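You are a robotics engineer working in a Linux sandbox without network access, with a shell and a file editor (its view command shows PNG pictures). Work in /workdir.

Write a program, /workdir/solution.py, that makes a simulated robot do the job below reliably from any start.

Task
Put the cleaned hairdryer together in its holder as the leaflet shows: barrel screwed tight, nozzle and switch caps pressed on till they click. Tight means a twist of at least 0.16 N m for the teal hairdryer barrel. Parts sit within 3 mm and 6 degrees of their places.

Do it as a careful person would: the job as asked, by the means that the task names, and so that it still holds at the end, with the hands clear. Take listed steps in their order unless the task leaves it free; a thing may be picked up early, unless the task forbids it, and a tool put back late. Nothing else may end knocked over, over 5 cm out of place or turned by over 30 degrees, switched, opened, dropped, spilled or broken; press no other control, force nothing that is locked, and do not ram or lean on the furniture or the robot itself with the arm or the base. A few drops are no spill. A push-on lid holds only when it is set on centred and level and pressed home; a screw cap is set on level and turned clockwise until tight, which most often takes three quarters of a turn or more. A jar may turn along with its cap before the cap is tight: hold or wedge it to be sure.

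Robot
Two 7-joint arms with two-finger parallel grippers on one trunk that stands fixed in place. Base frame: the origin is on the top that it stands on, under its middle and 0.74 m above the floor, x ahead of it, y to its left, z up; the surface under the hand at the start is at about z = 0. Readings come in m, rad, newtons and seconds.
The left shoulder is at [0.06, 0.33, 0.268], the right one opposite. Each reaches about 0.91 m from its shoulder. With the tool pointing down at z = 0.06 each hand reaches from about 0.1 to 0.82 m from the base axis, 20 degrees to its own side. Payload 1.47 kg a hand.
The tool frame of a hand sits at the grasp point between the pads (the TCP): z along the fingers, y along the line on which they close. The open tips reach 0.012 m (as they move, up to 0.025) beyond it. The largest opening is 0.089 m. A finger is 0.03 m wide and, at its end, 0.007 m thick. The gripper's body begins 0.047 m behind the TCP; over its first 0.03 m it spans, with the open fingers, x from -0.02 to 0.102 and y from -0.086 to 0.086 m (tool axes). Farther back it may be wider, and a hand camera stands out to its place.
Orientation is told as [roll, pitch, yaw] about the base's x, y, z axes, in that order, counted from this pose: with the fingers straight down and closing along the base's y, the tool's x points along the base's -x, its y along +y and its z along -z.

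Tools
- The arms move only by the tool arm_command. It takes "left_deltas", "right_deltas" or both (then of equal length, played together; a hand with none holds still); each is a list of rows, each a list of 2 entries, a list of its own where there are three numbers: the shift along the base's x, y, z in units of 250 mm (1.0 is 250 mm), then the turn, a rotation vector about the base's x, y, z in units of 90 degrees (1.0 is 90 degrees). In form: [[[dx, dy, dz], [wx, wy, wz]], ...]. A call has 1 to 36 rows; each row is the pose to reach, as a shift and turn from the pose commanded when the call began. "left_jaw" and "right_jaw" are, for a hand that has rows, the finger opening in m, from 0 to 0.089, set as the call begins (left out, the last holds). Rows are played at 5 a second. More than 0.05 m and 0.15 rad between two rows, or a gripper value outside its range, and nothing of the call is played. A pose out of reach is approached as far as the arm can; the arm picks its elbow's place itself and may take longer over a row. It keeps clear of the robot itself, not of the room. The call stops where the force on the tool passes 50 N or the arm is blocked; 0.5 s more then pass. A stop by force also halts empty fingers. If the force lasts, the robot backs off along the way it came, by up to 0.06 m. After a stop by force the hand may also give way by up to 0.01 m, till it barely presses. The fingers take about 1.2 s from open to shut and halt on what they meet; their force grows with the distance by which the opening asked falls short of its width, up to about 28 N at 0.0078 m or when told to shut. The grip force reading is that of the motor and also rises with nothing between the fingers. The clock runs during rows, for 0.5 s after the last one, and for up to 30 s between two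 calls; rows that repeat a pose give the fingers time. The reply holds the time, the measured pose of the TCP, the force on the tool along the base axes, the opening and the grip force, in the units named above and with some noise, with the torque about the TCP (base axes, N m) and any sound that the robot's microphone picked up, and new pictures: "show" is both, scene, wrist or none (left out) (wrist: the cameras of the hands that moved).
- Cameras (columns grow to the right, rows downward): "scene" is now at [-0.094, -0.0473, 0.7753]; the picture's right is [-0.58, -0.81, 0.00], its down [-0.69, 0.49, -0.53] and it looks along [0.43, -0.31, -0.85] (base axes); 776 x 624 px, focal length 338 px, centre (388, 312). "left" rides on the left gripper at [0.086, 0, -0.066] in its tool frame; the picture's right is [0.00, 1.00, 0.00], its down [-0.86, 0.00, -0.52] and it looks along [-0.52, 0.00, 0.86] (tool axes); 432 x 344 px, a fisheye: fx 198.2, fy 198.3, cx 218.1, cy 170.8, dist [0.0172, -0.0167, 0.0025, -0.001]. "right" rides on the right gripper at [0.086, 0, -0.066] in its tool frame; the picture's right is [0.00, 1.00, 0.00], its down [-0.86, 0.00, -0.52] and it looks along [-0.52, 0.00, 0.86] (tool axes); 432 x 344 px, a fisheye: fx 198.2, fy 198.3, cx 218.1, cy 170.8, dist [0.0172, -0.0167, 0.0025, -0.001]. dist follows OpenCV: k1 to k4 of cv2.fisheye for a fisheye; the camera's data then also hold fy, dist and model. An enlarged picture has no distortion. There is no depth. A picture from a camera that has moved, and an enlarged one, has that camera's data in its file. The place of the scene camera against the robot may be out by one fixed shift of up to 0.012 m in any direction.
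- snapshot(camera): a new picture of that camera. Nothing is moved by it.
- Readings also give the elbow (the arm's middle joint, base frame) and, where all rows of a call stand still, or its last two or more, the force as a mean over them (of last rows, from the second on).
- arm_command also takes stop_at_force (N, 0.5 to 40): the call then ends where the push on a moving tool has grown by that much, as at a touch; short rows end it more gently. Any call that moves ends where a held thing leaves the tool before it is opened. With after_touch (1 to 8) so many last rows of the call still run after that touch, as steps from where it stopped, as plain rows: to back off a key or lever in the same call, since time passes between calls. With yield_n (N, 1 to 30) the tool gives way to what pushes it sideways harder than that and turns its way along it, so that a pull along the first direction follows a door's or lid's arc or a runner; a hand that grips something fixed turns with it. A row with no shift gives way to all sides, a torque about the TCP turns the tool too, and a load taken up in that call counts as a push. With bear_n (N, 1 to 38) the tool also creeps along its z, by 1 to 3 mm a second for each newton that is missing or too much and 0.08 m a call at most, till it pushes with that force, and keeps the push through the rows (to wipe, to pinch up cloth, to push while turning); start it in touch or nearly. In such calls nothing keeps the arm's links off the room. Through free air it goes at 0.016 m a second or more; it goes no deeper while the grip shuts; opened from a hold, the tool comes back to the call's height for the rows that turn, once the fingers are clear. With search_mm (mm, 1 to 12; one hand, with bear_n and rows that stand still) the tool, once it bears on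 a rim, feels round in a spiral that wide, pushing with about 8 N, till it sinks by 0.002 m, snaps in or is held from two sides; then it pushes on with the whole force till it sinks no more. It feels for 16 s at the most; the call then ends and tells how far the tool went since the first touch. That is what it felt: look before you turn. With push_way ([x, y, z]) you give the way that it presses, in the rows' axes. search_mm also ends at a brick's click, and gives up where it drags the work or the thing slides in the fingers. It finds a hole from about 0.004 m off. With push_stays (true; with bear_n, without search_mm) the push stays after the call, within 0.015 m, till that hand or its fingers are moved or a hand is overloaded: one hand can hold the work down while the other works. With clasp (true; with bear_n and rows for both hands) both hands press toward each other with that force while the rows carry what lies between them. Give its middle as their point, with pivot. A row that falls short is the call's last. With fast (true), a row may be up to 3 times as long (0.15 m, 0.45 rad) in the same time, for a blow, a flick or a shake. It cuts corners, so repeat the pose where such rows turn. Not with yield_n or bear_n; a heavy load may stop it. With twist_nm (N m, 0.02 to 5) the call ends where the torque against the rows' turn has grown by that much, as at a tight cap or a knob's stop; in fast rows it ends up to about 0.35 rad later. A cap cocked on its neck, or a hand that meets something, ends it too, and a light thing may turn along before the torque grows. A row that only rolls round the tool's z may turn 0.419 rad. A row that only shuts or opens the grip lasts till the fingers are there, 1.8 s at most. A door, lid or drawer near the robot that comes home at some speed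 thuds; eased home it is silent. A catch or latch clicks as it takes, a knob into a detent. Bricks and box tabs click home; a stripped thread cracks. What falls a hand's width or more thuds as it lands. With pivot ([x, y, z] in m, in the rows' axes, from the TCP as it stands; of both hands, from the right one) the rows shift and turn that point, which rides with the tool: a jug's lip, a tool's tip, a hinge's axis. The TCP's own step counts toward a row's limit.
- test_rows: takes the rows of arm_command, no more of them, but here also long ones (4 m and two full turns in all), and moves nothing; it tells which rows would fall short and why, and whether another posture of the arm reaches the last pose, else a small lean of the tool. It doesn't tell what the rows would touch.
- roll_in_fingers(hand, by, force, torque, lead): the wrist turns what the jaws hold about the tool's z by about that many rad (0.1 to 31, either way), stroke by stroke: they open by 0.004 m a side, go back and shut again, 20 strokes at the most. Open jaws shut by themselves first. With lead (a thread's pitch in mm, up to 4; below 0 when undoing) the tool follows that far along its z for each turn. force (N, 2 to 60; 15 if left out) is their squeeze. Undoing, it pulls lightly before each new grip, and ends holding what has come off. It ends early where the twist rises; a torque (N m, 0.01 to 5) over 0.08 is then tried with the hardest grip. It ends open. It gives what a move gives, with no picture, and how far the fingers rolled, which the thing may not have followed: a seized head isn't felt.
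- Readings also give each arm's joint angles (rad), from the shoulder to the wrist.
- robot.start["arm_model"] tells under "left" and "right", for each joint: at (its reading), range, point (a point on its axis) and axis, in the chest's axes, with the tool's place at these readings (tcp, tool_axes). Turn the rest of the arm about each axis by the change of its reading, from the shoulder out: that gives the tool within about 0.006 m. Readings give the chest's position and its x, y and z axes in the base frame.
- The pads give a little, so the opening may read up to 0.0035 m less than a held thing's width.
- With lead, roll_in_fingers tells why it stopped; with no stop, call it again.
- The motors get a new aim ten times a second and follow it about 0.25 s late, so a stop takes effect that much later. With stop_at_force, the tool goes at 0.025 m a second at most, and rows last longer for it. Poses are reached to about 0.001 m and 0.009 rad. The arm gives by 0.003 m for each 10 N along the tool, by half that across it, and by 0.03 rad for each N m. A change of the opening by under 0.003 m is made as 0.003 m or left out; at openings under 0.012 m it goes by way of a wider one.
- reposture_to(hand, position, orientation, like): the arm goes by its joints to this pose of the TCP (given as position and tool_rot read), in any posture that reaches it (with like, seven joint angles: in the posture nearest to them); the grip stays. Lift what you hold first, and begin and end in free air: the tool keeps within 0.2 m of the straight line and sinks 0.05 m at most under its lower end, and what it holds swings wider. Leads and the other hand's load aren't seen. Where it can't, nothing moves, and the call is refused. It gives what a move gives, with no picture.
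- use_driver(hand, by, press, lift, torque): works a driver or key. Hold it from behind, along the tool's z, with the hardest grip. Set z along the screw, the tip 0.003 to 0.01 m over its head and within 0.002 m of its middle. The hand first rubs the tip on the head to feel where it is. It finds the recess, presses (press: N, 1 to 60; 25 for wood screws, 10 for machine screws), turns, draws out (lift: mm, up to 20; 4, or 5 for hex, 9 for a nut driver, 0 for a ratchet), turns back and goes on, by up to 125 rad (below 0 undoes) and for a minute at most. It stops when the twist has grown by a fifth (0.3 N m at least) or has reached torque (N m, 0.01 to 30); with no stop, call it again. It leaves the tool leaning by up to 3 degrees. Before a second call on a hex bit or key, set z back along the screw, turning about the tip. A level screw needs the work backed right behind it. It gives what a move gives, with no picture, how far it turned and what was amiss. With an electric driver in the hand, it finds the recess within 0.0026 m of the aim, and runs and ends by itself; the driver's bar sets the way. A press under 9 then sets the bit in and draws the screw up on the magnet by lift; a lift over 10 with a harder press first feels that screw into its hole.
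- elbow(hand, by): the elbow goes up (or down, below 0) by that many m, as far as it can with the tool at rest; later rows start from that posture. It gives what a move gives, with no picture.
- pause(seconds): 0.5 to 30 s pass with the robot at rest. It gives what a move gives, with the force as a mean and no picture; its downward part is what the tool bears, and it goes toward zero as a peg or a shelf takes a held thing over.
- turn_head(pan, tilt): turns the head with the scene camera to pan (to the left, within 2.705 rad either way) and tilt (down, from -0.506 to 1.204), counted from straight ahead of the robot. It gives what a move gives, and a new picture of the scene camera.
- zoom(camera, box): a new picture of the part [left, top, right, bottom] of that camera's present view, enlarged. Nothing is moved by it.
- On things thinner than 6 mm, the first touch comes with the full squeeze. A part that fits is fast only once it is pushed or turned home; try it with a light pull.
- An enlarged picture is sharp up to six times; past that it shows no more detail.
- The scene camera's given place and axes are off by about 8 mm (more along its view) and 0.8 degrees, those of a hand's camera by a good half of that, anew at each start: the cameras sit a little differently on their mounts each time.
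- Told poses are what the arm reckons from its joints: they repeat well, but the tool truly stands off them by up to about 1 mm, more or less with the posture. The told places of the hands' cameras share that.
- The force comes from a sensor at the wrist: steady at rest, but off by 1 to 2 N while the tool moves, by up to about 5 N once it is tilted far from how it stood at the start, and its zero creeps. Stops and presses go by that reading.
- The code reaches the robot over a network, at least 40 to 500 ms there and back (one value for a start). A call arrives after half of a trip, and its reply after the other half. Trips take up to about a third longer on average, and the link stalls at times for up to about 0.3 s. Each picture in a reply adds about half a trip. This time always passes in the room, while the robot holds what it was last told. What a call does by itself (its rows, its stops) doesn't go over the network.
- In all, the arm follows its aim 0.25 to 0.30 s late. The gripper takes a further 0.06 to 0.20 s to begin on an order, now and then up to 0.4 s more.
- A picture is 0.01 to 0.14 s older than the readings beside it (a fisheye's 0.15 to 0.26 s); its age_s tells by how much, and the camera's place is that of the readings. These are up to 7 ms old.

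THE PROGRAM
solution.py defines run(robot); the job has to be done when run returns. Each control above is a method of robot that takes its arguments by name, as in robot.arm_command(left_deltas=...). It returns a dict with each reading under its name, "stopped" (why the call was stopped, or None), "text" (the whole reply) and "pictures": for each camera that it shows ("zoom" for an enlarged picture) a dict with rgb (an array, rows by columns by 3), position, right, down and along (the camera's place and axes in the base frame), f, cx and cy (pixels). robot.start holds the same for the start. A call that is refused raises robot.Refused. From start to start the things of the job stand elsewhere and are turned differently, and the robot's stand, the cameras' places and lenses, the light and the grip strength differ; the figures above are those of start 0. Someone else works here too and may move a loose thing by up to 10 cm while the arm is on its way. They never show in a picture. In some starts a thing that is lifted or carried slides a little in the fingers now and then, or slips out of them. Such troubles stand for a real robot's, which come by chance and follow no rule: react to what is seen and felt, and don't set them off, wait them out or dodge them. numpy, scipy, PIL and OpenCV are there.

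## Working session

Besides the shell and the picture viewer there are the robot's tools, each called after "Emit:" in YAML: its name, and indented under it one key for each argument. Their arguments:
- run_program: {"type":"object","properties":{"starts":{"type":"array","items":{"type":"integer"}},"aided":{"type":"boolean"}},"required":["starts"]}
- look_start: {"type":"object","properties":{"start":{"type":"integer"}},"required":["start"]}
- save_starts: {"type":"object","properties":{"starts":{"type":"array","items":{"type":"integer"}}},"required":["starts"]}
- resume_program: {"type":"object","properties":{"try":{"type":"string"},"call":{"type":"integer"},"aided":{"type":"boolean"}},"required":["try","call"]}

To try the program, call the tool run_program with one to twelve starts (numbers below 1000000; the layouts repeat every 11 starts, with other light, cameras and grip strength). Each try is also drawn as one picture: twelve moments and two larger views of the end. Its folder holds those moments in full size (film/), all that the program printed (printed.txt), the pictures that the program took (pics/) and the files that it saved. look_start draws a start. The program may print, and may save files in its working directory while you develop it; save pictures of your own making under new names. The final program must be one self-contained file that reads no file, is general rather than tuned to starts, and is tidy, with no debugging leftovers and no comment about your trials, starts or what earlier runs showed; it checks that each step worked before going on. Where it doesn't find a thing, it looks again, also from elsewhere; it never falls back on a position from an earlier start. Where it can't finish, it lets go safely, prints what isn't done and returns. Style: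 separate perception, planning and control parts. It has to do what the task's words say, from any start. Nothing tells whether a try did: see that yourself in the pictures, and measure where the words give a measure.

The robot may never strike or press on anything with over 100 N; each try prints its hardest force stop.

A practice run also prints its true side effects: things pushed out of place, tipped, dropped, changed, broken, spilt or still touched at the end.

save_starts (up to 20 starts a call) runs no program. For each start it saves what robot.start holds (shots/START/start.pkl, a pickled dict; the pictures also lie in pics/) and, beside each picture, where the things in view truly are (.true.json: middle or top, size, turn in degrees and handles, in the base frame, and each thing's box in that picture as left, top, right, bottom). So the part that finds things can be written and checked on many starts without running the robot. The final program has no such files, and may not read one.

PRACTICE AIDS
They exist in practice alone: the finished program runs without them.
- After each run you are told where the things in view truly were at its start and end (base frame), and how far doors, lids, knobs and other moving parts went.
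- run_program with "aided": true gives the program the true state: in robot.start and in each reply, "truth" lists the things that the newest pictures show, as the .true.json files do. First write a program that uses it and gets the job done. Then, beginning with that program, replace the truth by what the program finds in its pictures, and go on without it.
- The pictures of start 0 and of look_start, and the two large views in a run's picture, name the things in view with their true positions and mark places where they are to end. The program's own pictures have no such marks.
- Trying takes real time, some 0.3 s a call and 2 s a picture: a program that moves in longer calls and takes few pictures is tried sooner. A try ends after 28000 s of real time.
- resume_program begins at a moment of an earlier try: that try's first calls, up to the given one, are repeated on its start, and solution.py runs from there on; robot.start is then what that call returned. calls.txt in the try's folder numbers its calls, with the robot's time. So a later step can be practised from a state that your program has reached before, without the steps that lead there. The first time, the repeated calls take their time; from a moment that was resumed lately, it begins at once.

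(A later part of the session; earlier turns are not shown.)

```bash
cd /workdir && cat src/f_arm.py src/g_job.py
```

```text
# ======================================================================================================================
# Control
# ======================================================================================================================

MOST_ROWS = 36


class Setback(Exception):
    """Something did not go as planned; the step can be tried again."""


class Arm:
    """An arm with its gripper and camera."""

    def __init__(self, robot, side):
        self.robot, self.side, self.base, self.reply = robot, side, BASES[side], robot.start
        self.mount, self.heard, self.tested = Mount(), "", {}
        self.lens = View(robot.start["pictures"][side], self.mount, None)
        self.camera = inverse(self.tool) @ self.lens.told

    def reading(self, name):
        return np.array(self.reply[f"{self.side}_{name}"])

    @property
    def tool(self):
        pose = shift(*self.reading("position") * 1000)
        pose[:3, :3] = Rotation.from_euler("xyz", self.reading("tool_rot")).as_matrix()
        return pose @ turn(0, np.pi, 0)

    @property
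    def opening(self):
        return float(self.reading("grip_width")) * 1000

    @property
    def wrist_turn(self):
        """The last joint's angle: it grows as the tool turns clockwise, seen from above."""
        return float(self.reading("joint angles")[6])

    def rows(self, start, poses):
        return {f"{self.side}_deltas": [[list((place_of(pose) - place_of(start)) / 250),
                                         list(turn_between(start, pose) / (np.pi / 2))] for pose in poses]}

    def follow(self, poses, **options):
        """Plays the poses; tells why the robot stopped on the way, if it did."""
        start = self.tool
        for first in range(0, len(poses), MOST_ROWS):
            part = poses[first:first + MOST_ROWS]
            self.reply, start = self.robot.arm_command(**self.rows(start, part), **options), part[-1]
            self.heard += "".join(line for line in self.reply["text"].splitlines() if "heard" in line)
            if self.reply["stopped"]:
                return self.reply["stopped"]
        return None

    def off(self, pose):
        """How far the tool is from a pose, with turns counted at the length of a finger."""
        return max(np.linalg.norm(place_of(pose) - place_of(self.tool)), 60 * np.linalg.norm(turn_between(self.tool, pose)))

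    def go(self, corners, step=40.0):
        """Goes through the corners in free air."""
        for way in (corners, corners[-1:]):
            poses = through([self.tool, *way], step)
            stopped = self.follow(poses + poses[-1:] * 2)
            if stopped:
                raise Setback(f"the arm was {stopped}")
            if self.off(corners[-1]) < 4:
                return
        raise Setback("the arm did not get where it was sent")

    def settle(self, pose):
        """Comes down on a pose nearby in short steps, each of which takes out what the last one missed by."""
        for height in (8, 4, 0):
            self.go([moved(pose, UP * height)], 15)
        if self.off(pose) > 0.6:
            self.go([pose])

    def ease(self):
        """Draws back till the tool no longer presses down."""
        for _ in range(3):
            push = self.reading("contact_force")[2]
            if push > 4:
                self.follow([moved(self.tool, UP * 0.25 * push)] * 2)

    def feel(self, pose, force, step):
        """Goes slowly to a pose; tells whether the tool met something on the way."""
        poses = straight(self.tool, pose, step)
        return self.follow(poses + poses[-1:], stop_at_force=force) is not None

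    def jaws(self, opening):
        self.follow([self.tool], **{f"{self.side}_jaw": opening / 1000})

    def route(self, goal):
        """The stations from here along the ring to the one from which `goal` is reached."""
        here = ring_place(self.tool, self.base)
        here[1] = wrapped(here[1] + self.wrist_turn) - self.wrist_turn
        return swing(here, ring_place(goal))

    def reaches(self, way):
        """Whether the arm could travel to a way down from the ring and follow it."""
        key = np.round(np.r_[self.tool.ravel(), way[-1].ravel()], 1).tobytes()
        if key not in self.tested:
            answer = self.robot.test_rows(**self.rows(self.tool, self.route(way[1]) + way[1:]))
            self.tested[key] = "every row is in reach" in answer["text"]
        return self.tested[key]

    def view(self, picture):
        return View(picture, self.mount, Body(gripper(round(self.opening)), self.tool))

    def wide_view(self):
        return self.view(self.robot.snapshot(camera=self.side)["pictures"][self.side])

    def view_of(self, place, radius):
        """An enlarged view of what lies within `radius` of a place."""
        seen = apply(inverse(self.tool @ self.camera @ self.mount.error), place)
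        size = np.array(self.lens.rgb.shape[1::-1])
        half = np.clip(self.lens.focus[0] * np.arctan2(radius, np.linalg.norm(seen)), 36, 135)
        middle = np.clip(self.lens.pixels(seen), half, size - half)
        box = [float(edge) for edge in (*(middle - half), *(middle + half))]
        return self.view(self.robot.zoom(camera=self.side, box=box)["pictures"]["zoom"])


# ======================================================================================================================
# The job
# ======================================================================================================================

TRIES = 8  # moves of one part, those that only bring it within better reach included
TIGHT = 0.27  # N m: safely over the 0.16 that the task asks for
DOWN = [0, 0, -1]
ALL_ROUND = np.array([-2.4, -0.8, 0.8, 2.4])


class Failure(Exception):
    """The job can't go on."""


class Job:
    """Looks, picks and puts in, and checks after each of these that it worked."""

    def __init__(self, robot):
        self.arm, self.idle_arm, self.scene = Arm(robot, "right"), Arm(robot, "left"), Scene()
        self.way = None  # the way down from the ring that the tool is on
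        self.move = None  # the move whose part is in the hand
        self.sight = None  # where the last picture showed that part in the tool's frame
        self.last_seen = {}  # the places of parts that have gone missing

    # Getting about

    def descend(self, way):
        """Travels to the top of a way down."""
        self.ascend()
        self.arm.go(self.arm.route(way[1]) + way[1:2])
        self.way = way

    def ascend(self):
        """Goes back to the top of the way that the tool came down."""
        if self.way:
            _, above, near, _ = self.way
            if self.arm.tool[2, 3] < near[2, 3] - 1:
                self.arm.go([near], 12)
            self.arm.go([above, station(*ring_place(above))], 35)
            self.way = None

    def clear_idle_arm(self):
        arm = self.idle_arm
        here = ring_place(arm.tool, arm.base)
        arm.go(swing((*here[:2], 280), (70 * DEG, here[1], 280), height=max(320, arm.tool[2, 3]), base=arm.base))

    # Looking

    def scan(self, azimuths, far):
        """Goes round the ring, and at each azimuth yields a view of the table: near the arm's base, or far from it."""
        self.ascend()
        for azimuth in np.clip(azimuths, *AZIMUTHS):
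            pose = station(azimuth, radius=330, lean=-22 * DEG) if far else station(azimuth)
            route = self.arm.route(pose)
            self.arm.go((route if self.arm.tool[2, 3] < TRAVEL_Z - 20 else route[1:])[:-1] + [pose])
            yield self.arm.view_of(BASE + toward(azimuth) * (450 if far else 255), 190)

    def survey(self, offset=0.0):
        """Looks over the whole table for all that isn't found yet. The holder also serves to measure the camera's mount."""
        scene, wide = self.scene, []
        scene.overview = list(self.scan(np.linspace(*AZIMUTHS, 7) + offset, far=False))
        for view in self.scan(np.linspace(*AZIMUTHS[::-1], 8) + offset, far=True):
            scene.overview.append(view)
            wide.append(self.arm.wide_view())
        if HOLDER in scene.fixed:
            scene.find_parts()
        elif scene.find_holder():
            holder = scene.fixed[HOLDER]
            over = tool_pose(holder.place + UP * TRAVEL_Z, bearing(holder.place - BASE))
            self.arm.go(self.arm.route(over) + [over])
            close = self.look_around(holder, 140, ALL_ROUND)
            scene.calibrate(scene.overview + close, reach=8)
            scene.find_parts()
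            scene.calibrate(scene.overview + close, reach=3)
            scene.find_boards(wide)

    def look_around(self, body, height, twists):
        """Views of a body from straight above its foot, with the wrist at each of the twists."""
        arm, place, views = self.arm, np.append(body.place[:2], height), []
        azimuth = bearing(place - BASE)
        arm.go([moved(arm.tool, UP * (height - arm.tool[2, 3]))], 20)
        self.way = [None, tool_pose((*place[:2], TRAVEL_Z), azimuth), arm.tool, arm.tool]
        for twist in twists if ring_place(arm.tool)[1] < np.mean(twists) else twists[::-1]:
            arm.go([tool_pose(place, azimuth + angle) for angle in np.linspace(ring_place(arm.tool)[1], twist, 3)[1:]])
            views.append(arm.view_of(body.middle, body.shape.radius + 15))
        return views

    def search_near(self, part, place):
        """Looks for a part around a place, from three sides."""
        azimuths = bearing(place - BASE) + np.array([-20, 0, 20]) * DEG
        radius = apart(place, BASE)
        views = [view for far in (False, True) if (radius > 270 if far else radius < 450) for view in self.scan(azimuths, far)]
        return self.scene.find(part, views, place, 180)

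    def locate(self, part):
        """Makes sure that the part's place is known."""
        if part in self.last_seen and part not in self.scene.loose:
            self.search_near(part, self.last_seen[part])
        for offset in (10 * DEG, -7 * DEG):
            if part not in self.scene.loose:
                self.survey(offset)
        if part not in self.scene.loose:
            raise Failure(f"the {part.name} is nowhere to be seen")

    def lose(self, part, place):
        self.scene.loose.pop(part, None)
        self.last_seen[part] = place

    def check_surroundings(self, body):
        """From above a part, checks that it and its neighbours are still where they were."""
        way, changed = self.way, []
        for old in self.scene.gone(self.arm.view_of(body.middle, 200)):
            self.lose(old.shape, old.middle)
            if self.search_near(old.shape, old.middle) and apart(self.scene.loose[old.shape].middle, old.middle) < 5:
                self.scene.loose[old.shape] = old
            else:
                changed.append(old.shape.name)
        if changed:
            raise Setback(f"moved from its place: {', '.join(changed)}")
        if self.way is None:
            self.descend(way)

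    def view_of_load(self):
        load = self.move.load
        return self.arm.view_of(apply(self.arm.tool @ load.pose, load.shape.middle), load.shape.radius + 12)

    def check_load(self):
        """Looks whether the part has slid in the fingers, and by how much."""
        load = self.move.load
        sight, share = pose_in_hand(Body(load.shape, self.sight), self.view_of_load(), self.scene.bodies())
        slide = sight @ inverse(self.sight)
        slid = np.linalg.norm(apply(slide, load.points) - load.points, axis=1).max()
        if share < 0.35:
            raise Setback(f"the {load.shape.name} no longer sits in the fingers as it did")
        if slid > 1.2:
            print(f"The {load.shape.name} has slid by {slid:.1f} mm in the fingers.")
            load.pose, self.sight = slide @ load.pose, sight

    # Handling

    def pick(self, move):
        arm, scene, part = self.arm, self.scene, move.load.shape
        body = scene.loose[part]
        self.ascend()
        arm.jaws(move.grip.opening)
        self.descend(move.fetch)
        self.check_surroundings(body)
        arm.go([move.fetch[2]], 25)
        views, expected = [arm.view_of(body.middle, part.radius + 15)], body.middle
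        if not scene.confirms(body, views, least=0.4):
            self.lose(part, expected)
            raise Setback(f"the {part.name} is not where it was")
        if apart(body.middle, expected) > 5:
            raise Setback(f"the {part.name} has shifted")
        tool = body.pose @ inverse(move.load.pose)
        self.way = way_down(tool, backed(tool))
        arm.go([backed(tool)])
        if arm.feel(backed(tool, 5), force=5, step=5) or arm.feel(tool, force=5, step=2.5):
            raise Setback(f"the fingers met something on their way to the {part.name}")
        arm.jaws(0)
        if not -4 < arm.opening - move.grip.width < 2:
            width = arm.opening
            arm.jaws(move.grip.opening)
            self.lose(part, body.middle)
            raise Setback(f"the fingers closed to {width:.0f} mm, not on the {part.name}")
        self.move = move
        del scene.loose[part]
        views.append(self.view_of_load())
        align([on_table(body, 2)], views, scene.bodies(), reach=2)
        held = inverse(arm.tool) @ body.pose
        move.load.pose = moved(held, (0, -apply(held, move.grip.point)[1], 0))
        self.sight = pose_in_hand(move.load, views[-1], scene.bodies(), search=False)[0]

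    def bring(self, goal):
        """Carries the part to the end of its way but for the last descent; gives the tool's pose at the goal."""
        way = self.move.bring
        if self.way is not way:
            self.descend(way)
        self.arm.go([way[2]], 25)
        self.check_load()
        return goal @ inverse(self.move.load.pose)

    def load_pose(self):
        return self.arm.tool @ self.move.load.pose

    def release(self):
        """Lets go of the part and draws back; gives the part as it was left."""
        body = Body(self.move.load.shape, self.load_pose())
        self.arm.jaws(self.move.grip.opening)
        self.move = None
        self.arm.go([moved(self.arm.tool, UP * 25)], 6)
        return body

    def set_down(self, goal):
        tool = self.bring(goal)
        self.arm.settle(moved(tool, UP * 10))
        touched = self.arm.feel(moved(tool, UP * -10), force=4, step=2)
        if not touched or self.load_pose()[2, 3] > goal[2, 3] + 8:
            raise Setback("the part did not come down on the table")
        body = self.release()
        body.pose = moved(goal, (body.place - place_of(goal)) * (1, 1, 0))
        self.scene.loose[body.shape] = body

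    def put_in(self, step, goal):
        """Lowers the part till it rests on what is under it, feeling for the way in where it catches on a rim."""
        arm = self.arm
        for _ in range(3):
            tool = self.bring(goal)
            arm.settle(moved(tool, UP * (step.entry - step.seat + 4)))
            arm.feel(moved(tool, UP * -4), force=6, step=2.5)
            for _ in range(3):
                gap = self.load_pose()[2, 3] - step.seat - step.touch
                if gap < 2.5:
                    return
                print(f"The {step.part.name} has caught {gap:.1f} mm too high.")
                arm.follow([arm.tool] * 5, bear_n=8, search_mm=3, push_way=DOWN)
                if self.load_pose()[2, 3] - step.seat - step.touch > gap - 1.5:
                    break
            arm.go([moved(arm.tool, UP * (self.way[2][2, 3] - arm.tool[2, 3]))], 8)
        raise Setback(f"the {step.part.name} does not go in")

    def press_home(self, step):
        """Presses harder and harder till the part clicks."""
        arm = self.arm
        for force in (10, 16, 22, 28, 33, 38):
            if "snap" in arm.heard:
                break
            arm.follow([arm.tool] * 6, bear_n=force, push_way=DOWN)
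        if "snap" not in arm.heard:
            arm.feel(moved(arm.tool, UP * -30), force=40, step=1.0)
        arm.ease()
        if "snap" not in arm.heard:
            raise Setback(f"the {step.part.name} did not click")
        print(f"The {step.part.name} has clicked home.")

    def screw_tight(self, axis):
        """Turns the barrel clockwise about the axis, stroke by stroke, and then little by little till it is tight."""
        arm, opening = self.arm, self.move.grip.opening

        def turned(angle):
            return shift(*axis) @ turn(0, 0, -angle) @ shift(*-axis) @ arm.tool

        def regrip():
            arm.jaws(opening)
            arm.follow([turned(-angle) for angle in np.arange(0.13, arm.wrist_turn + MOST_TWIST, 0.13)] or [arm.tool])
            arm.go([tool_pose((*axis[:2], arm.tool[2, 3]), heading_of(arm.tool))])
            zero = arm.reading("ft_torque")[2]
            arm.jaws(0)
            self.move.load.pose = inverse(arm.tool) @ shift(*axis[:2], self.load_pose()[2, 3])
            return zero

        for _ in range(8):
            stroke = np.arange(0.145, min(MOST_TWIST - arm.wrist_turn, 5.3), 0.145)
            snug = arm.follow([turned(angle) for angle in stroke] or [arm.tool], bear_n=4, twist_nm=0.1)
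            zero = regrip()
            for _ in range(25 if snug else 0):
                arm.follow([turned(0.04)] * 2)
                twist = arm.reading("ft_torque")[2] - zero
                if twist >= TIGHT:
                    print(f"The barrel is tight at {twist:.2f} N m.")
                    return
        raise Setback("the barrel does not get tight")

    def inspect(self, step, body):
        """Looks at a part that was put in, from several sides; tells whether it sits in its place."""
        arm, scene, part = self.arm, self.scene, step.part
        height = 40 + max(other.points[:, 2].max() for other in (body, *scene.fixed.values()))
        twist = np.clip(ring_place(self.way[-1])[1], -1.7, 1.7)
        views = self.look_around(body, height, ALL_ROUND if part is HOUSING else twist + np.array([-0.8, 0.8]))
        body.pose = shift(*body.place[:2], step.seat) @ turn(0, 0, bearing(body.pose[:3, 0]))
        others = scene.bodies()
        if part is HOUSING:
            align([on_table(body, 2), on_table(scene.fixed[HOLDER], 2)], views, scene.loose.values(), calibrate=0.15)
        free = Body(part, body.pose)
        share = align([Fit(free, (3, 3, 5, 0.04, 0.04, 0.08 * bool(part.period)))], views, others, reach=4)[0]
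        align([on_table(body, 2)], views, others)
        seat = seat_of(step, scene)
        off = np.linalg.norm(free.middle - apply(seat, part.middle))
        print(f"The {part.name} sits {off:.1f} mm and {tilt_of(free.pose) / DEG:.1f} degrees off its place.", share, free.place - place_of(seat), body.place - place_of(seat))
        scene.fixed[part] = body

    def recover(self, step):
        """After a setback, sets down what is still in the hand, or notes where it was lost."""
        arm, move = self.arm, self.move
        if move:
            arm.jaws(0)
            if arm.opening < move.grip.width - 5:
                self.lose(step.part, place_of(arm.tool) * (1, 1, 0))
                self.move = None
                arm.jaws(move.grip.opening)
                return
            self.ascend()
            planner = Planner(self.scene, step, arm.reaches)
            if not any(planner.completes(move, bring(move)) for bring in (planner.to_stand, planner.to_lie)):
                raise Failure(f"there is no room to set the {step.part.name} down")
            self.set_down(move.goal)

    def do(self, step):
        failed = []
        for _ in range(TRIES):
            move = None
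            try:
                self.recover(step)
                self.ascend()
                self.locate(step.part)
                move = Planner(self.scene, step, self.arm.reaches).next_move(failed)
                if move is None:
                    raise Failure(f"the {step.part.name} can't be taken hold of where it is")
                goal = move.goal
                self.pick(move)
                if not move.seats:
                    self.set_down(goal)
                    continue
                self.arm.heard = ""
                self.put_in(step, goal)
                if step.fastening == "snap":
                    self.press_home(step)
                if step.fastening == "screw":
                    self.screw_tight(place_of(goal))
                self.inspect(step, self.release())
                return
            except Setback as setback:
                print(f"Setback: {setback}.")
                failed += move.fetch[-1:] if move else []
        raise Failure(f"the {step.part.name} did not get into its place in {TRIES} moves")

    def run(self):
        self.clear_idle_arm()
        for offset in (0, 10 * DEG, -7 * DEG):
            if HOLDER not in self.scene.fixed:
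                self.survey(offset)
        if HOLDER not in self.scene.fixed:
            raise Failure("the holder is nowhere to be seen")
        for step in STEPS:
            self.do(step)

    def withdraw(self):
        self.ascend()
        self.arm.go(self.arm.route(station(-90 * DEG)))


def run(robot):
    job = Job(robot)
    try:
        job.run()
        print("The hairdryer is put together.")
    except (Failure, Setback, robot.Refused) as trouble:
        print(f"Stopped: {trouble}. Not done: {', '.join(s.part.name for s in STEPS if s.part not in job.scene.fixed)}.")
    job.withdraw()
```

```bash
cd /workdir && cat src/c_vision.py
```

```text
# ======================================================================================================================
# Perception
# ======================================================================================================================

DIRECTIONS = 8  # edge directions that are told apart in a search


class Mount:
    """How the hand's camera truly sits against its told pose."""

    def __init__(self):
        self.error = np.eye(4)


class View:
    """A picture of the hand's camera, with the gripper as it stood in it."""

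    def __init__(self, picture, mount, hand):
        self.rgb, self.mount, self.hand, self.levels = picture["rgb"], mount, hand, {0: self}
        self.focus = np.array([picture["f"], picture.get("fy", picture["f"])])
        self.centre = np.array([picture["cx"], picture["cy"]])
        self.fisheye = picture["dist"] if picture.get("model") == "fisheye" else None
        self.told = shift(*np.array(picture["position"]) * 1000)
        self.told[:3, :3] = Rotation.from_matrix(np.c_[picture["right"], picture["down"], picture["along"]]).as_matrix()

    @property
    def pose(self):
        return self.told @ self.mount.error

    @property
    def eye(self):
        return place_of(self.pose)

    def bend(self, angle):
        return 1 + sum(k * angle ** (2 * i) for i, k in enumerate(self.fisheye, 1))

    def pixels(self, local):
        """Where points in the camera's frame show."""
        if self.fisheye is None:
            return self.centre + self.focus * local[..., :2] / np.maximum(local[..., 2:], 1e-3)
        off = np.linalg.norm(local[..., :2], axis=-1, keepdims=True) + 1e-9
        angle = np.arctan2(off, local[..., 2:])
        return self.centre + self.focus * angle * self.bend(angle) * local[..., :2] / off

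    def project(self, points):
        return self.pixels(apply(inverse(self.pose), points))

    def rays(self, pixels):
        """The directions, in the base frame, in which these pixels look."""
        flat = (np.asarray(pixels, float) - self.centre) / self.focus
        if self.fisheye is not None:
            angle = bent = np.linalg.norm(flat, axis=1, keepdims=True) + 1e-9
            for _ in range(4):
                angle = bent / self.bend(angle)
            flat = flat * np.tan(angle) / bent
        return unit(np.c_[flat, np.ones(len(flat))] @ self.pose[:3, :3].T)

    def frames(self, pixels, border=4):
        return np.all((pixels > border) & (pixels < np.array(self.rgb.shape[1::-1]) - 1 - border), axis=-1)

    @cached_property
    def ground(self):
        """The place on the table in the middle of the picture."""
        ray = self.rays([np.array(self.rgb.shape[1::-1]) / 2])[0]
        return self.eye - ray * self.eye[2] / min(ray[2], -0.3)

    def shows(self, body):
        """Whether some of the body may lie within the picture."""
        return bool(self.frames(self.project(body.middle), -body.shape.radius / self.grain(body.middle)))

    def grain(self, place):
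        """The size of a pixel at this place."""
        return max(apply(inverse(self.pose), place)[2], 1.0) / self.focus[0]

    def coarser(self, factor):
        """The same view with pixels about that many times as large."""
        level = int(np.clip(round(2 * np.log2(factor)), 0, 5))
        if level not in self.levels:
            scale = 2 ** (-level / 2)
            small = self.levels[level] = object.__new__(View)
            small.mount, small.hand, small.fisheye, small.told = self.mount, self.hand, self.fisheye, self.told
            small.rgb = cv2.resize(self.rgb, None, fx=scale, fy=scale, interpolation=cv2.INTER_AREA)
            small.focus, small.centre = self.focus * scale, (self.centre + 0.5) * scale - 0.5
        return self.levels[level]

    @cached_property
    def tones(self):
        """The picture on a scale on which a contrast counts alike in light and shade."""
        return cv2.GaussianBlur(np.log(self.rgb.astype(np.float32) + 50), (0, 0), 0.8)

    @cached_property
    def clear(self):
        """The pixels that the gripper does not cover."""
        mask = np.ones(self.rgb.shape[:2], np.uint8)
        for solid in self.hand.shape.solids:
            local = apply(inverse(self.pose) @ self.hand.pose, solid.edges()[:, :3])
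            local = local[local[:, 2] > 20]
            if len(local) > 2:
                cv2.fillConvexPoly(mask, cv2.convexHull(np.round(self.pixels(local)).astype(np.int32)), 0)
        return cv2.erode(mask, np.ones((7, 7), np.uint8), borderValue=0).astype(bool)

    @cached_property
    def edge_maps(self):
        """For each direction, how much more like an edge than their surroundings the pixels look."""
        tones = cv2.GaussianBlur(self.tones, (0, 0), 0.7)
        dx, dy = cv2.Sobel(tones, -1, 1, 0) / 8, cv2.Sobel(tones, -1, 0, 1) / 8
        slopes = np.array([np.linalg.norm(dx * np.sin(a) - dy * np.cos(a), axis=2)
                           for a in np.arange(DIRECTIONS, dtype=np.float32) * np.float32(np.pi / DIRECTIONS)])
        maps = np.clip((slopes - 1.5 * np.roll(slopes, DIRECTIONS // 2, 0) - 0.006) / 0.025, 0, 1)
        maps = np.array([cv2.dilate(m, np.ones((3, 3), np.uint8)) for m in maps])
        return maps - cv2.blur(maps.mean(0), (21, 21))

    @cached_property
    def colour_maps(self):
        """For each colour of the models, how well the pixels match it. The table sets the white balance."""
        red, green, blue = np.moveaxis(np.log(cv2.GaussianBlur(self.rgb.astype(np.float32), (0, 0), 1.2) + 8), 2, 0)
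        warm, cool, light = red - green, blue - green, np.maximum(np.maximum(red, green), blue)
        table = (warm > 0) & (warm < 0.25) & (cool > -0.35) & (cool < -0.08) & (light > 4.2)
        usual = [np.median(c[table]) for c in (warm, cool, light)] if table.mean() > 0.05 else (0.1, -0.18, 5.0)
        warm, cool, light = warm - usual[0], cool - usual[1], light - usual[2]

        def above(value, low, high):
            return np.clip((value - low) / (high - low), 0, 1)

        plain = above(np.hypot(warm + 0.08, cool - 0.17), 0.35, 0.2)
        return {"teal": above(warm, -0.2, -0.45) * above(cool, 0.55, 0.35),
                "red": above(warm, 0.35, 0.7) * above(cool, -0.2, 0),
                "blue": above(cool, 0.4, 0.65),
                "copper": above(warm, 0.06, 0.2) * above(cool, -0.02, -0.14),
                "black": above(light, -0.4, -0.8) * plain,
                "grey": above(cool, 0.04, 0.12) * above(light, -1.3, -0.9) * plain,
                "steel": above(cool, -0.05, 0.07) * above(light, -1.2, -0.8) * plain,
                "pale": above(cool, 0, 0.08) * above(light, -0.35, -0.05) * plain,
                "beige": above(cool, 0.1, 0.02) * above(np.hypot(warm, cool + 0.08), 0.4, 0.25)}


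def in_sight(points, eye, bodies):
    """Which of the points no body hides from the eye."""
    seen = np.ones(len(points), bool)
    for body in bodies:
        rays = unit(eye - points)
        to_middle = body.middle - points
        along = (to_middle * rays).sum(1)
        half = np.sqrt(np.maximum(body.shape.radius ** 2 - (to_middle ** 2).sum(1) + along ** 2, 0))
        first, last = np.maximum(along - half, 1.5), np.minimum(along + half, np.linalg.norm(eye - points, axis=1) - 20)
        ask = seen & (last > first)
        if ask.any():
            steps = np.linspace(first[ask], last[ask], int((last - first)[ask].max() / 3) + 2).T
            probes = points[ask, None] + rays[ask, None] * steps[..., None]
            seen[ask] = ~body.contains(probes.reshape(-1, 3), -0.4).reshape(steps.shape).any(1)
    return seen


def outline(body, eye, blockers, most=None):
    """The points and directions of the edges that a body shows to the eye past the blockers."""
    rows = body.shape.edges
    local = apply(inverse(body.pose), eye)
    left, right = (rows[:, 6:12].reshape(-1, 2, 3) @ local > body.shape.face_offsets).T
    rows = rows[(left != right) | (left & (rows[:, 12] > 0))]
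    if most:
        rows = rows[::len(rows) // most + 1]
    points, ways = apply(body.pose, rows[:, :3]), rows[:, 3:6] @ body.pose[:3, :3].T
    seen = in_sight(points, eye, blockers)
    return points[seen], ways[seen]


def likeness(body, view, offsets, blockers=(), least=0.7):
    """How well the view shows the body moved by each offset (0 to about 1); nan where under `least` of it is seen."""
    back = inverse(view.pose)
    shifts = (np.asarray(offsets) @ back[:3, :3].T).astype(np.float32)[:, None]
    height, width = view.clear.shape

    def look_up(points, maps, layers=0):
        pixels = view.pixels(apply(back, points).astype(np.float32) + shifts)
        column, row = (np.clip(pixels[..., i] + 0.5, 0, size - 1).astype(int) for i, size in enumerate((width, height)))
        usable = view.clear[row, column]
        return (maps[layers, row, column] * usable).sum(1), usable.sum(1)

    matches = []
    for colour, spots in body.shape.colours.items():
        spots = apply(body.pose, spots)
        total, used = look_up(spots[in_sight(spots, view.eye, blockers)], view.colour_maps[colour][None])
        matches.append((total + 0.05) / (used + 0.1))
    colour = np.mean(matches, axis=0)
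    if colour.max() < 0.2 and not blockers:
        return np.zeros(len(shifts))
    points, ways = outline(body, view.eye, blockers, most=130)
    if len(points) < 10:
        return np.full(len(shifts), np.nan)
    across = view.project(points + ways) - view.project(points)
    layers = np.round(np.arctan2(across[:, 1], across[:, 0]) * DIRECTIONS / np.pi).astype(int) % DIRECTIONS
    found, count = look_up(points, view.edge_maps, layers)
    score = found / np.maximum(count, 1) * (0.2 + 0.8 * colour) / 0.7
    return np.where(count > least * len(points), score, np.nan)


def nearest_edges(view, pixels, normals, reach):
    """How far along its normal, within `reach` pixels, an edge lies from each pixel, and how clear it is."""
    steps = np.arange(-reach - 1, reach + 1.01, 0.5)
    profile = 0
    for aside in (-2, 0, 2):
        at = (pixels + aside * normals[:, ::-1] * (-1, 1))[:, None] + steps[:, None] * normals[:, None]
        profile = profile + cv2.remap(view.tones, at.astype(np.float32), None, cv2.INTER_CUBIC,
                                      borderMode=cv2.BORDER_REPLICATE) / 3
    slope = np.linalg.norm(profile[:, 2:] - profile[:, :-2], axis=2)
    peak = (slope[:, 1:-1] >= slope[:, :-2]) & (slope[:, 1:-1] > slope[:, 2:])
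    merit = peak * np.clip(slope[:, 1:-1] - 0.01, 0, 0.08) * np.exp(-(steps[2:-2] / reach) ** 2)
    rows, best = np.arange(len(pixels)), merit.argmax(1) + 1
    before, top, after = slope[rows, best - 1], slope[rows, best], slope[rows, best + 1]
    offset = steps[best + 1] + 0.25 * (before - after) / np.minimum(before - 2 * top + after, -1e-9)
    return np.where(merit.any(1), offset, 0), np.clip((top - 0.01) / 0.04, 0, 1) * merit.any(1)


class Fit:
    """A body that is to be laid over pictures, and how far it may shift along and turn about the axes of `about`."""

    def __init__(self, body, slack, about=None):
        self.body, self.slack, self.first = body, np.array(slack, float), body.pose
        self.about = shift(*body.place) if about is None else about

    def set(self, step):
        self.body.pose = self.about @ nudge(step) @ inverse(self.about) @ self.first


def nudge(step):
    """The pose of a small shift and turn, given as six numbers."""
    return shift(*step[:3]) @ turn(*step[3:])


def edge_misses(fit, view, others, span):
    """How far the body's edges miss the picture's, and how that changes as the body or the camera moves."""
    points, ways = outline(fit.body, view.eye, [fit.body, *others])
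    pixels = view.project(points)
    keep = view.frames(pixels)
    points, ways, pixels = points[keep], ways[keep], pixels[keep]
    if len(points) < 5:
        return None
    normals = unit((view.project(points + 0.1 * ways) - pixels)[:, ::-1] * (-1, 1))
    window = max(2.0, span / view.grain(fit.body.middle))
    miss, weight = nearest_edges(view, pixels, normals, window)
    seen = apply(inverse(view.pose), points)
    pull = np.stack([((view.pixels(seen + 0.1 * axis) - pixels) * normals).sum(1) * 10 for axis in np.eye(3)], axis=1)
    own = pull @ view.pose[:3, :3].T @ fit.about[:3, :3]
    return (miss, weight, np.full(len(miss), window / 3),
            np.c_[own, np.cross(apply(inverse(fit.about), points), own)], -np.c_[pull, np.cross(seen, pull)])


def align(fits, views, others=(), reach=3.0, calibrate=0.0):
    """Moves the bodies till their edges lie on those in the views; tells for each what share of them then does.

    `reach` is how far off an edge may be at first. With `calibrate`, the camera's mount is fitted as well: 1 leaves it
    as free as it is at the start.
    """
    mount, first_error = views[0].mount, views[0].mount.error
    slack = np.concatenate([fit.slack for fit in fits] + [np.repeat([6, 0.015], 3) * calibrate])
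    state, shares = np.zeros(len(slack)), np.zeros(len(fits))
    for span in np.geomspace(reach, 0.5, 7):
        blocks = []
        for index, fit in enumerate(fits):
            around = [*others, *(other.body for other in fits if other is not fit)]
            for view in views:
                found = view.shows(fit.body) and edge_misses(fit, view, [view.hand, *around], span)
                if found:
                    slope = np.zeros((len(found[0]), len(slack)))
                    slope[:, 6 * index:6 * index + 6], slope[:, -6:] = found[3:]
                    blocks.append((*found[:3], slope * slack, np.full(len(slope), index)))
        if not blocks:
            return np.zeros(len(fits))
        miss, weight, tolerance, slope, owner = (np.concatenate(column) for column in zip(*blocks))
        step = np.zeros(len(slack))
        for _ in range(6):
            trust = weight / (tolerance ** 2 + (miss - slope @ step) ** 2) / 10
            step = np.linalg.solve(slope.T * trust @ slope + np.eye(len(slack)), slope.T @ (trust * miss) - state)
        state += step
        for fit, values in zip(fits, (state * slack).reshape(-1, 6)):
            fit.set(values)
        mount.error = first_error @ nudge((state * slack)[-6:])
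        agreeing = weight * (np.abs(miss - slope @ step) < 2 * tolerance)
        shares = np.bincount(owner, agreeing, len(fits)) / np.maximum(np.bincount(owner, minlength=len(fits)), 1)
    return shares


def resting(shape, tilt, heading):
    """The pose of a shape that lies on the table with its middle over the origin, tilted toward `heading`."""
    pose = turn(0, 0, heading) @ turn(0, tilt, 0) @ shift(*-shape.middle)
    return moved(pose, UP * -(apply(pose, shape.points)[:, 2].min() if tilt else pose[2, 3]))


def likely_poses(shape, tilts, views, centre, spread, grain):
    """Yields the poses of the shape on the table within `spread` of `centre` that the views suggest, the best first.

    The views are taken with pixels of the size `grain`, and the poses tried three of those apart.
    """
    step, tile = 3 * grain, 20
    axis = np.arange(-spread, spread + step, step)
    grid = np.stack(np.meshgrid(centre[0] + axis, centre[1] + axis, 0.0, indexing="ij"), axis=-1)[:, :, 0]
    rests = [resting(shape, tilt, heading) for tilt in tilts for period in [2 * np.pi if tilt else shape.period]
             for heading in np.arange(0, period + 1e-9, 1.5 * step / shape.radius)]
    total, seen = np.zeros((2, len(rests), len(axis), len(axis)), np.float32)
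    for view in views:
        view = view.coarser(grain / view.grain(view.ground))
        tinted = np.max([view.colour_maps[colour] for colour in shape.colours], axis=0) > 0.5
        busy = view.edge_maps.max(0) > 0.5
        size = int(min(shape.radius, 25) / grain) * 2 + 1
        likely = cv2.dilate(tinted.astype(np.uint8), np.ones((size // 2, size // 2), np.uint8))
        likely &= cv2.dilate(busy.astype(np.uint8), np.ones((size + 12, size + 12), np.uint8))
        pixels = view.project(grid + UP * shape.middle[2])
        framed = view.frames(pixels)
        column, row = np.moveaxis((pixels * framed[..., None]).astype(int), -1, 0)
        framed &= view.clear[row, column]
        worth = framed & (likely[row, column] > 0)
        scores = np.tile(np.where(framed, 0, np.nan).astype(np.float32), (len(rests), 1, 1))
        for i, j in np.unique(np.argwhere(worth) // tile, axis=0) * tile:
            cells = np.nonzero(worth[i:i + tile, j:j + tile])
            places = grid[i:i + tile, j:j + tile][cells]
            anchor = places.mean(0)
            for score, rest in zip(scores, rests):
                score[i:i + tile, j:j + tile][cells] = likeness(Body(shape, moved(rest, anchor)), view, places - anchor)
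        seen += np.isfinite(scores)
        total += np.isfinite(scores) * maximum_filter(np.nan_to_num(scores), (1, 3, 3))
    merit = uniform_filter(total / (seen + 0.5), (1, 3, 3))
    best, which = merit.max(0), merit.argmax(0)
    while best.max() > 0.15:
        cell = np.unravel_index(best.argmax(), best.shape)
        yield Body(shape, moved(rests[which[cell]], grid[cell]))
        best[np.linalg.norm(grid - grid[cell], axis=-1) < max(12, 0.5 * shape.radius)] = 0


def sightings(shape, tilts, views, centre, spread, others=(), most=4):
    """The likeliest poses of the shape that are clear of the other bodies: found coarsely, then each more finely."""
    grain = float(np.clip(shape.radius / 32, 0.9, 3))
    rough = (body for body in likely_poses(shape, tilts, views, centre, spread, grain)
             if not any(other.contains(body.points, -3 * grain).any() for other in others))
    return [next(likely_poses(shape, tilts, views, body.middle, 7 * grain, max(0.6 * grain, 0.9)), body)
            for body in islice(rough, most)]


def on_table(body, slack=8.0):
    """The fit of a body that may slide and turn on the table."""
    turns = body.shape.period or tilt_of(body.pose) > 0.1
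    return Fit(body, (slack, slack, 0, 0, 0, 0.15 if turns else 0), shift(*body.middle))


def certainty(body, views, others=()):
    """How well the views agree that the body is there (0 to about 1); nan if none shows its place."""
    scores = [likeness(body, view.coarser(0.9 / view.grain(body.middle)), np.zeros((1, 3)), [body, *others])[0]
              for view in views if view.shows(body)]
    scores = [score for score in scores if np.isfinite(score)]
    return float(np.mean(scores)) if scores else np.nan


def stereo_points(views):
    """Points on the surfaces around, found by matching the marks in each view with those in the next two."""
    finder, marks, points = cv2.SIFT_create(contrastThreshold=0.015), [], []
    for view in views:
        keys, looks = finder.detectAndCompute(cv2.cvtColor(view.rgb, cv2.COLOR_RGB2GRAY), view.clear.astype(np.uint8))
        if len(keys) > 10:
            marks.append((view, view.rays([key.pt for key in keys]), np.sqrt(looks / looks.sum(1, keepdims=True))))
    for index, (view, rays, looks) in enumerate(marks):
        for other, other_rays, other_looks in marks[index + 1:index + 3]:
            base = other.eye - view.eye
            unlike = np.sqrt(np.maximum(2 - 2 * looks @ other_looks.T, 0))
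            unlike[np.abs(unit(np.cross(base, rays)) @ other_rays.T) > 0.012] = 2
            match, ranked = unlike.argmin(1), np.sort(unlike, axis=1)
            good = (ranked[:, 0] < 0.45) & (ranked[:, 0] < 0.8 * ranked[:, 1])
            good &= unlike.argmin(0)[match] == np.arange(len(match))
            a, b = rays[good], other_rays[match[good]]
            cosine = (a * b).sum(1)
            depth = (a @ base - cosine * (b @ base)) / np.maximum(1 - cosine ** 2, 1e-6)
            points.append((view.eye + a * depth[:, None])[(depth > 100) & (depth < 800) & (cosine < np.cos(0.12))])
    return np.vstack(points) if points else np.zeros((0, 3))


def boards_among(points, border=25.0, spacing=10.0):
    """Points all over the upright boards (leaflets, furniture) on which these scattered points lie."""
    random, boards = np.random.default_rng(0), [np.zeros((0, 3))]
    while len(points) >= 12:
        corners = points[random.integers(len(points), size=(3, 1500))]
        normals = unit(np.cross(corners[1] - corners[0], corners[2] - corners[0]))
        votes = np.abs(points @ normals.T - (corners[0] * normals).sum(1)) < 4
        votes &= np.linalg.norm(points[:, None] - corners[0], axis=2) < 250
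        votes &= np.linalg.norm(normals[:, :2], axis=1) > 0.65
        on = votes[:, votes.sum(0).argmax()]
        if on.sum() < 12:
            break
        for _ in range(3):
            middle = points[on].mean(0)
            normal = np.linalg.svd(points[on] - middle, full_matrices=False)[2][2]
            along = unit(np.cross(UP, normal))
            slope = np.cross(normal, along)
            across, up, off = ((points - middle) @ np.c_[along, slope, normal]).T
            spots = np.sort(np.r_[across[np.abs(off) < 6], -np.inf, 0, np.inf])
            gaps = np.nonzero(np.diff(spots) > 60)[0]
            left, right = spots[gaps + 1][spots[gaps + 1] <= 0].max(), spots[gaps][spots[gaps] >= 0].min()
            within = (across >= left) & (across <= right)
            on = on | within & (np.abs(off) < 6)
        grid = np.meshgrid(np.arange(left - border, right + border, spacing),
                           np.arange(-middle[2] / max(slope[2], 0.5), up[on].max() + border, spacing))
        boards.append(middle + np.outer(grid[0], along) + np.outer(grid[1], slope))
        points = points[~(on | within & (np.abs(off) < 25))]
    return np.vstack(boards)
```

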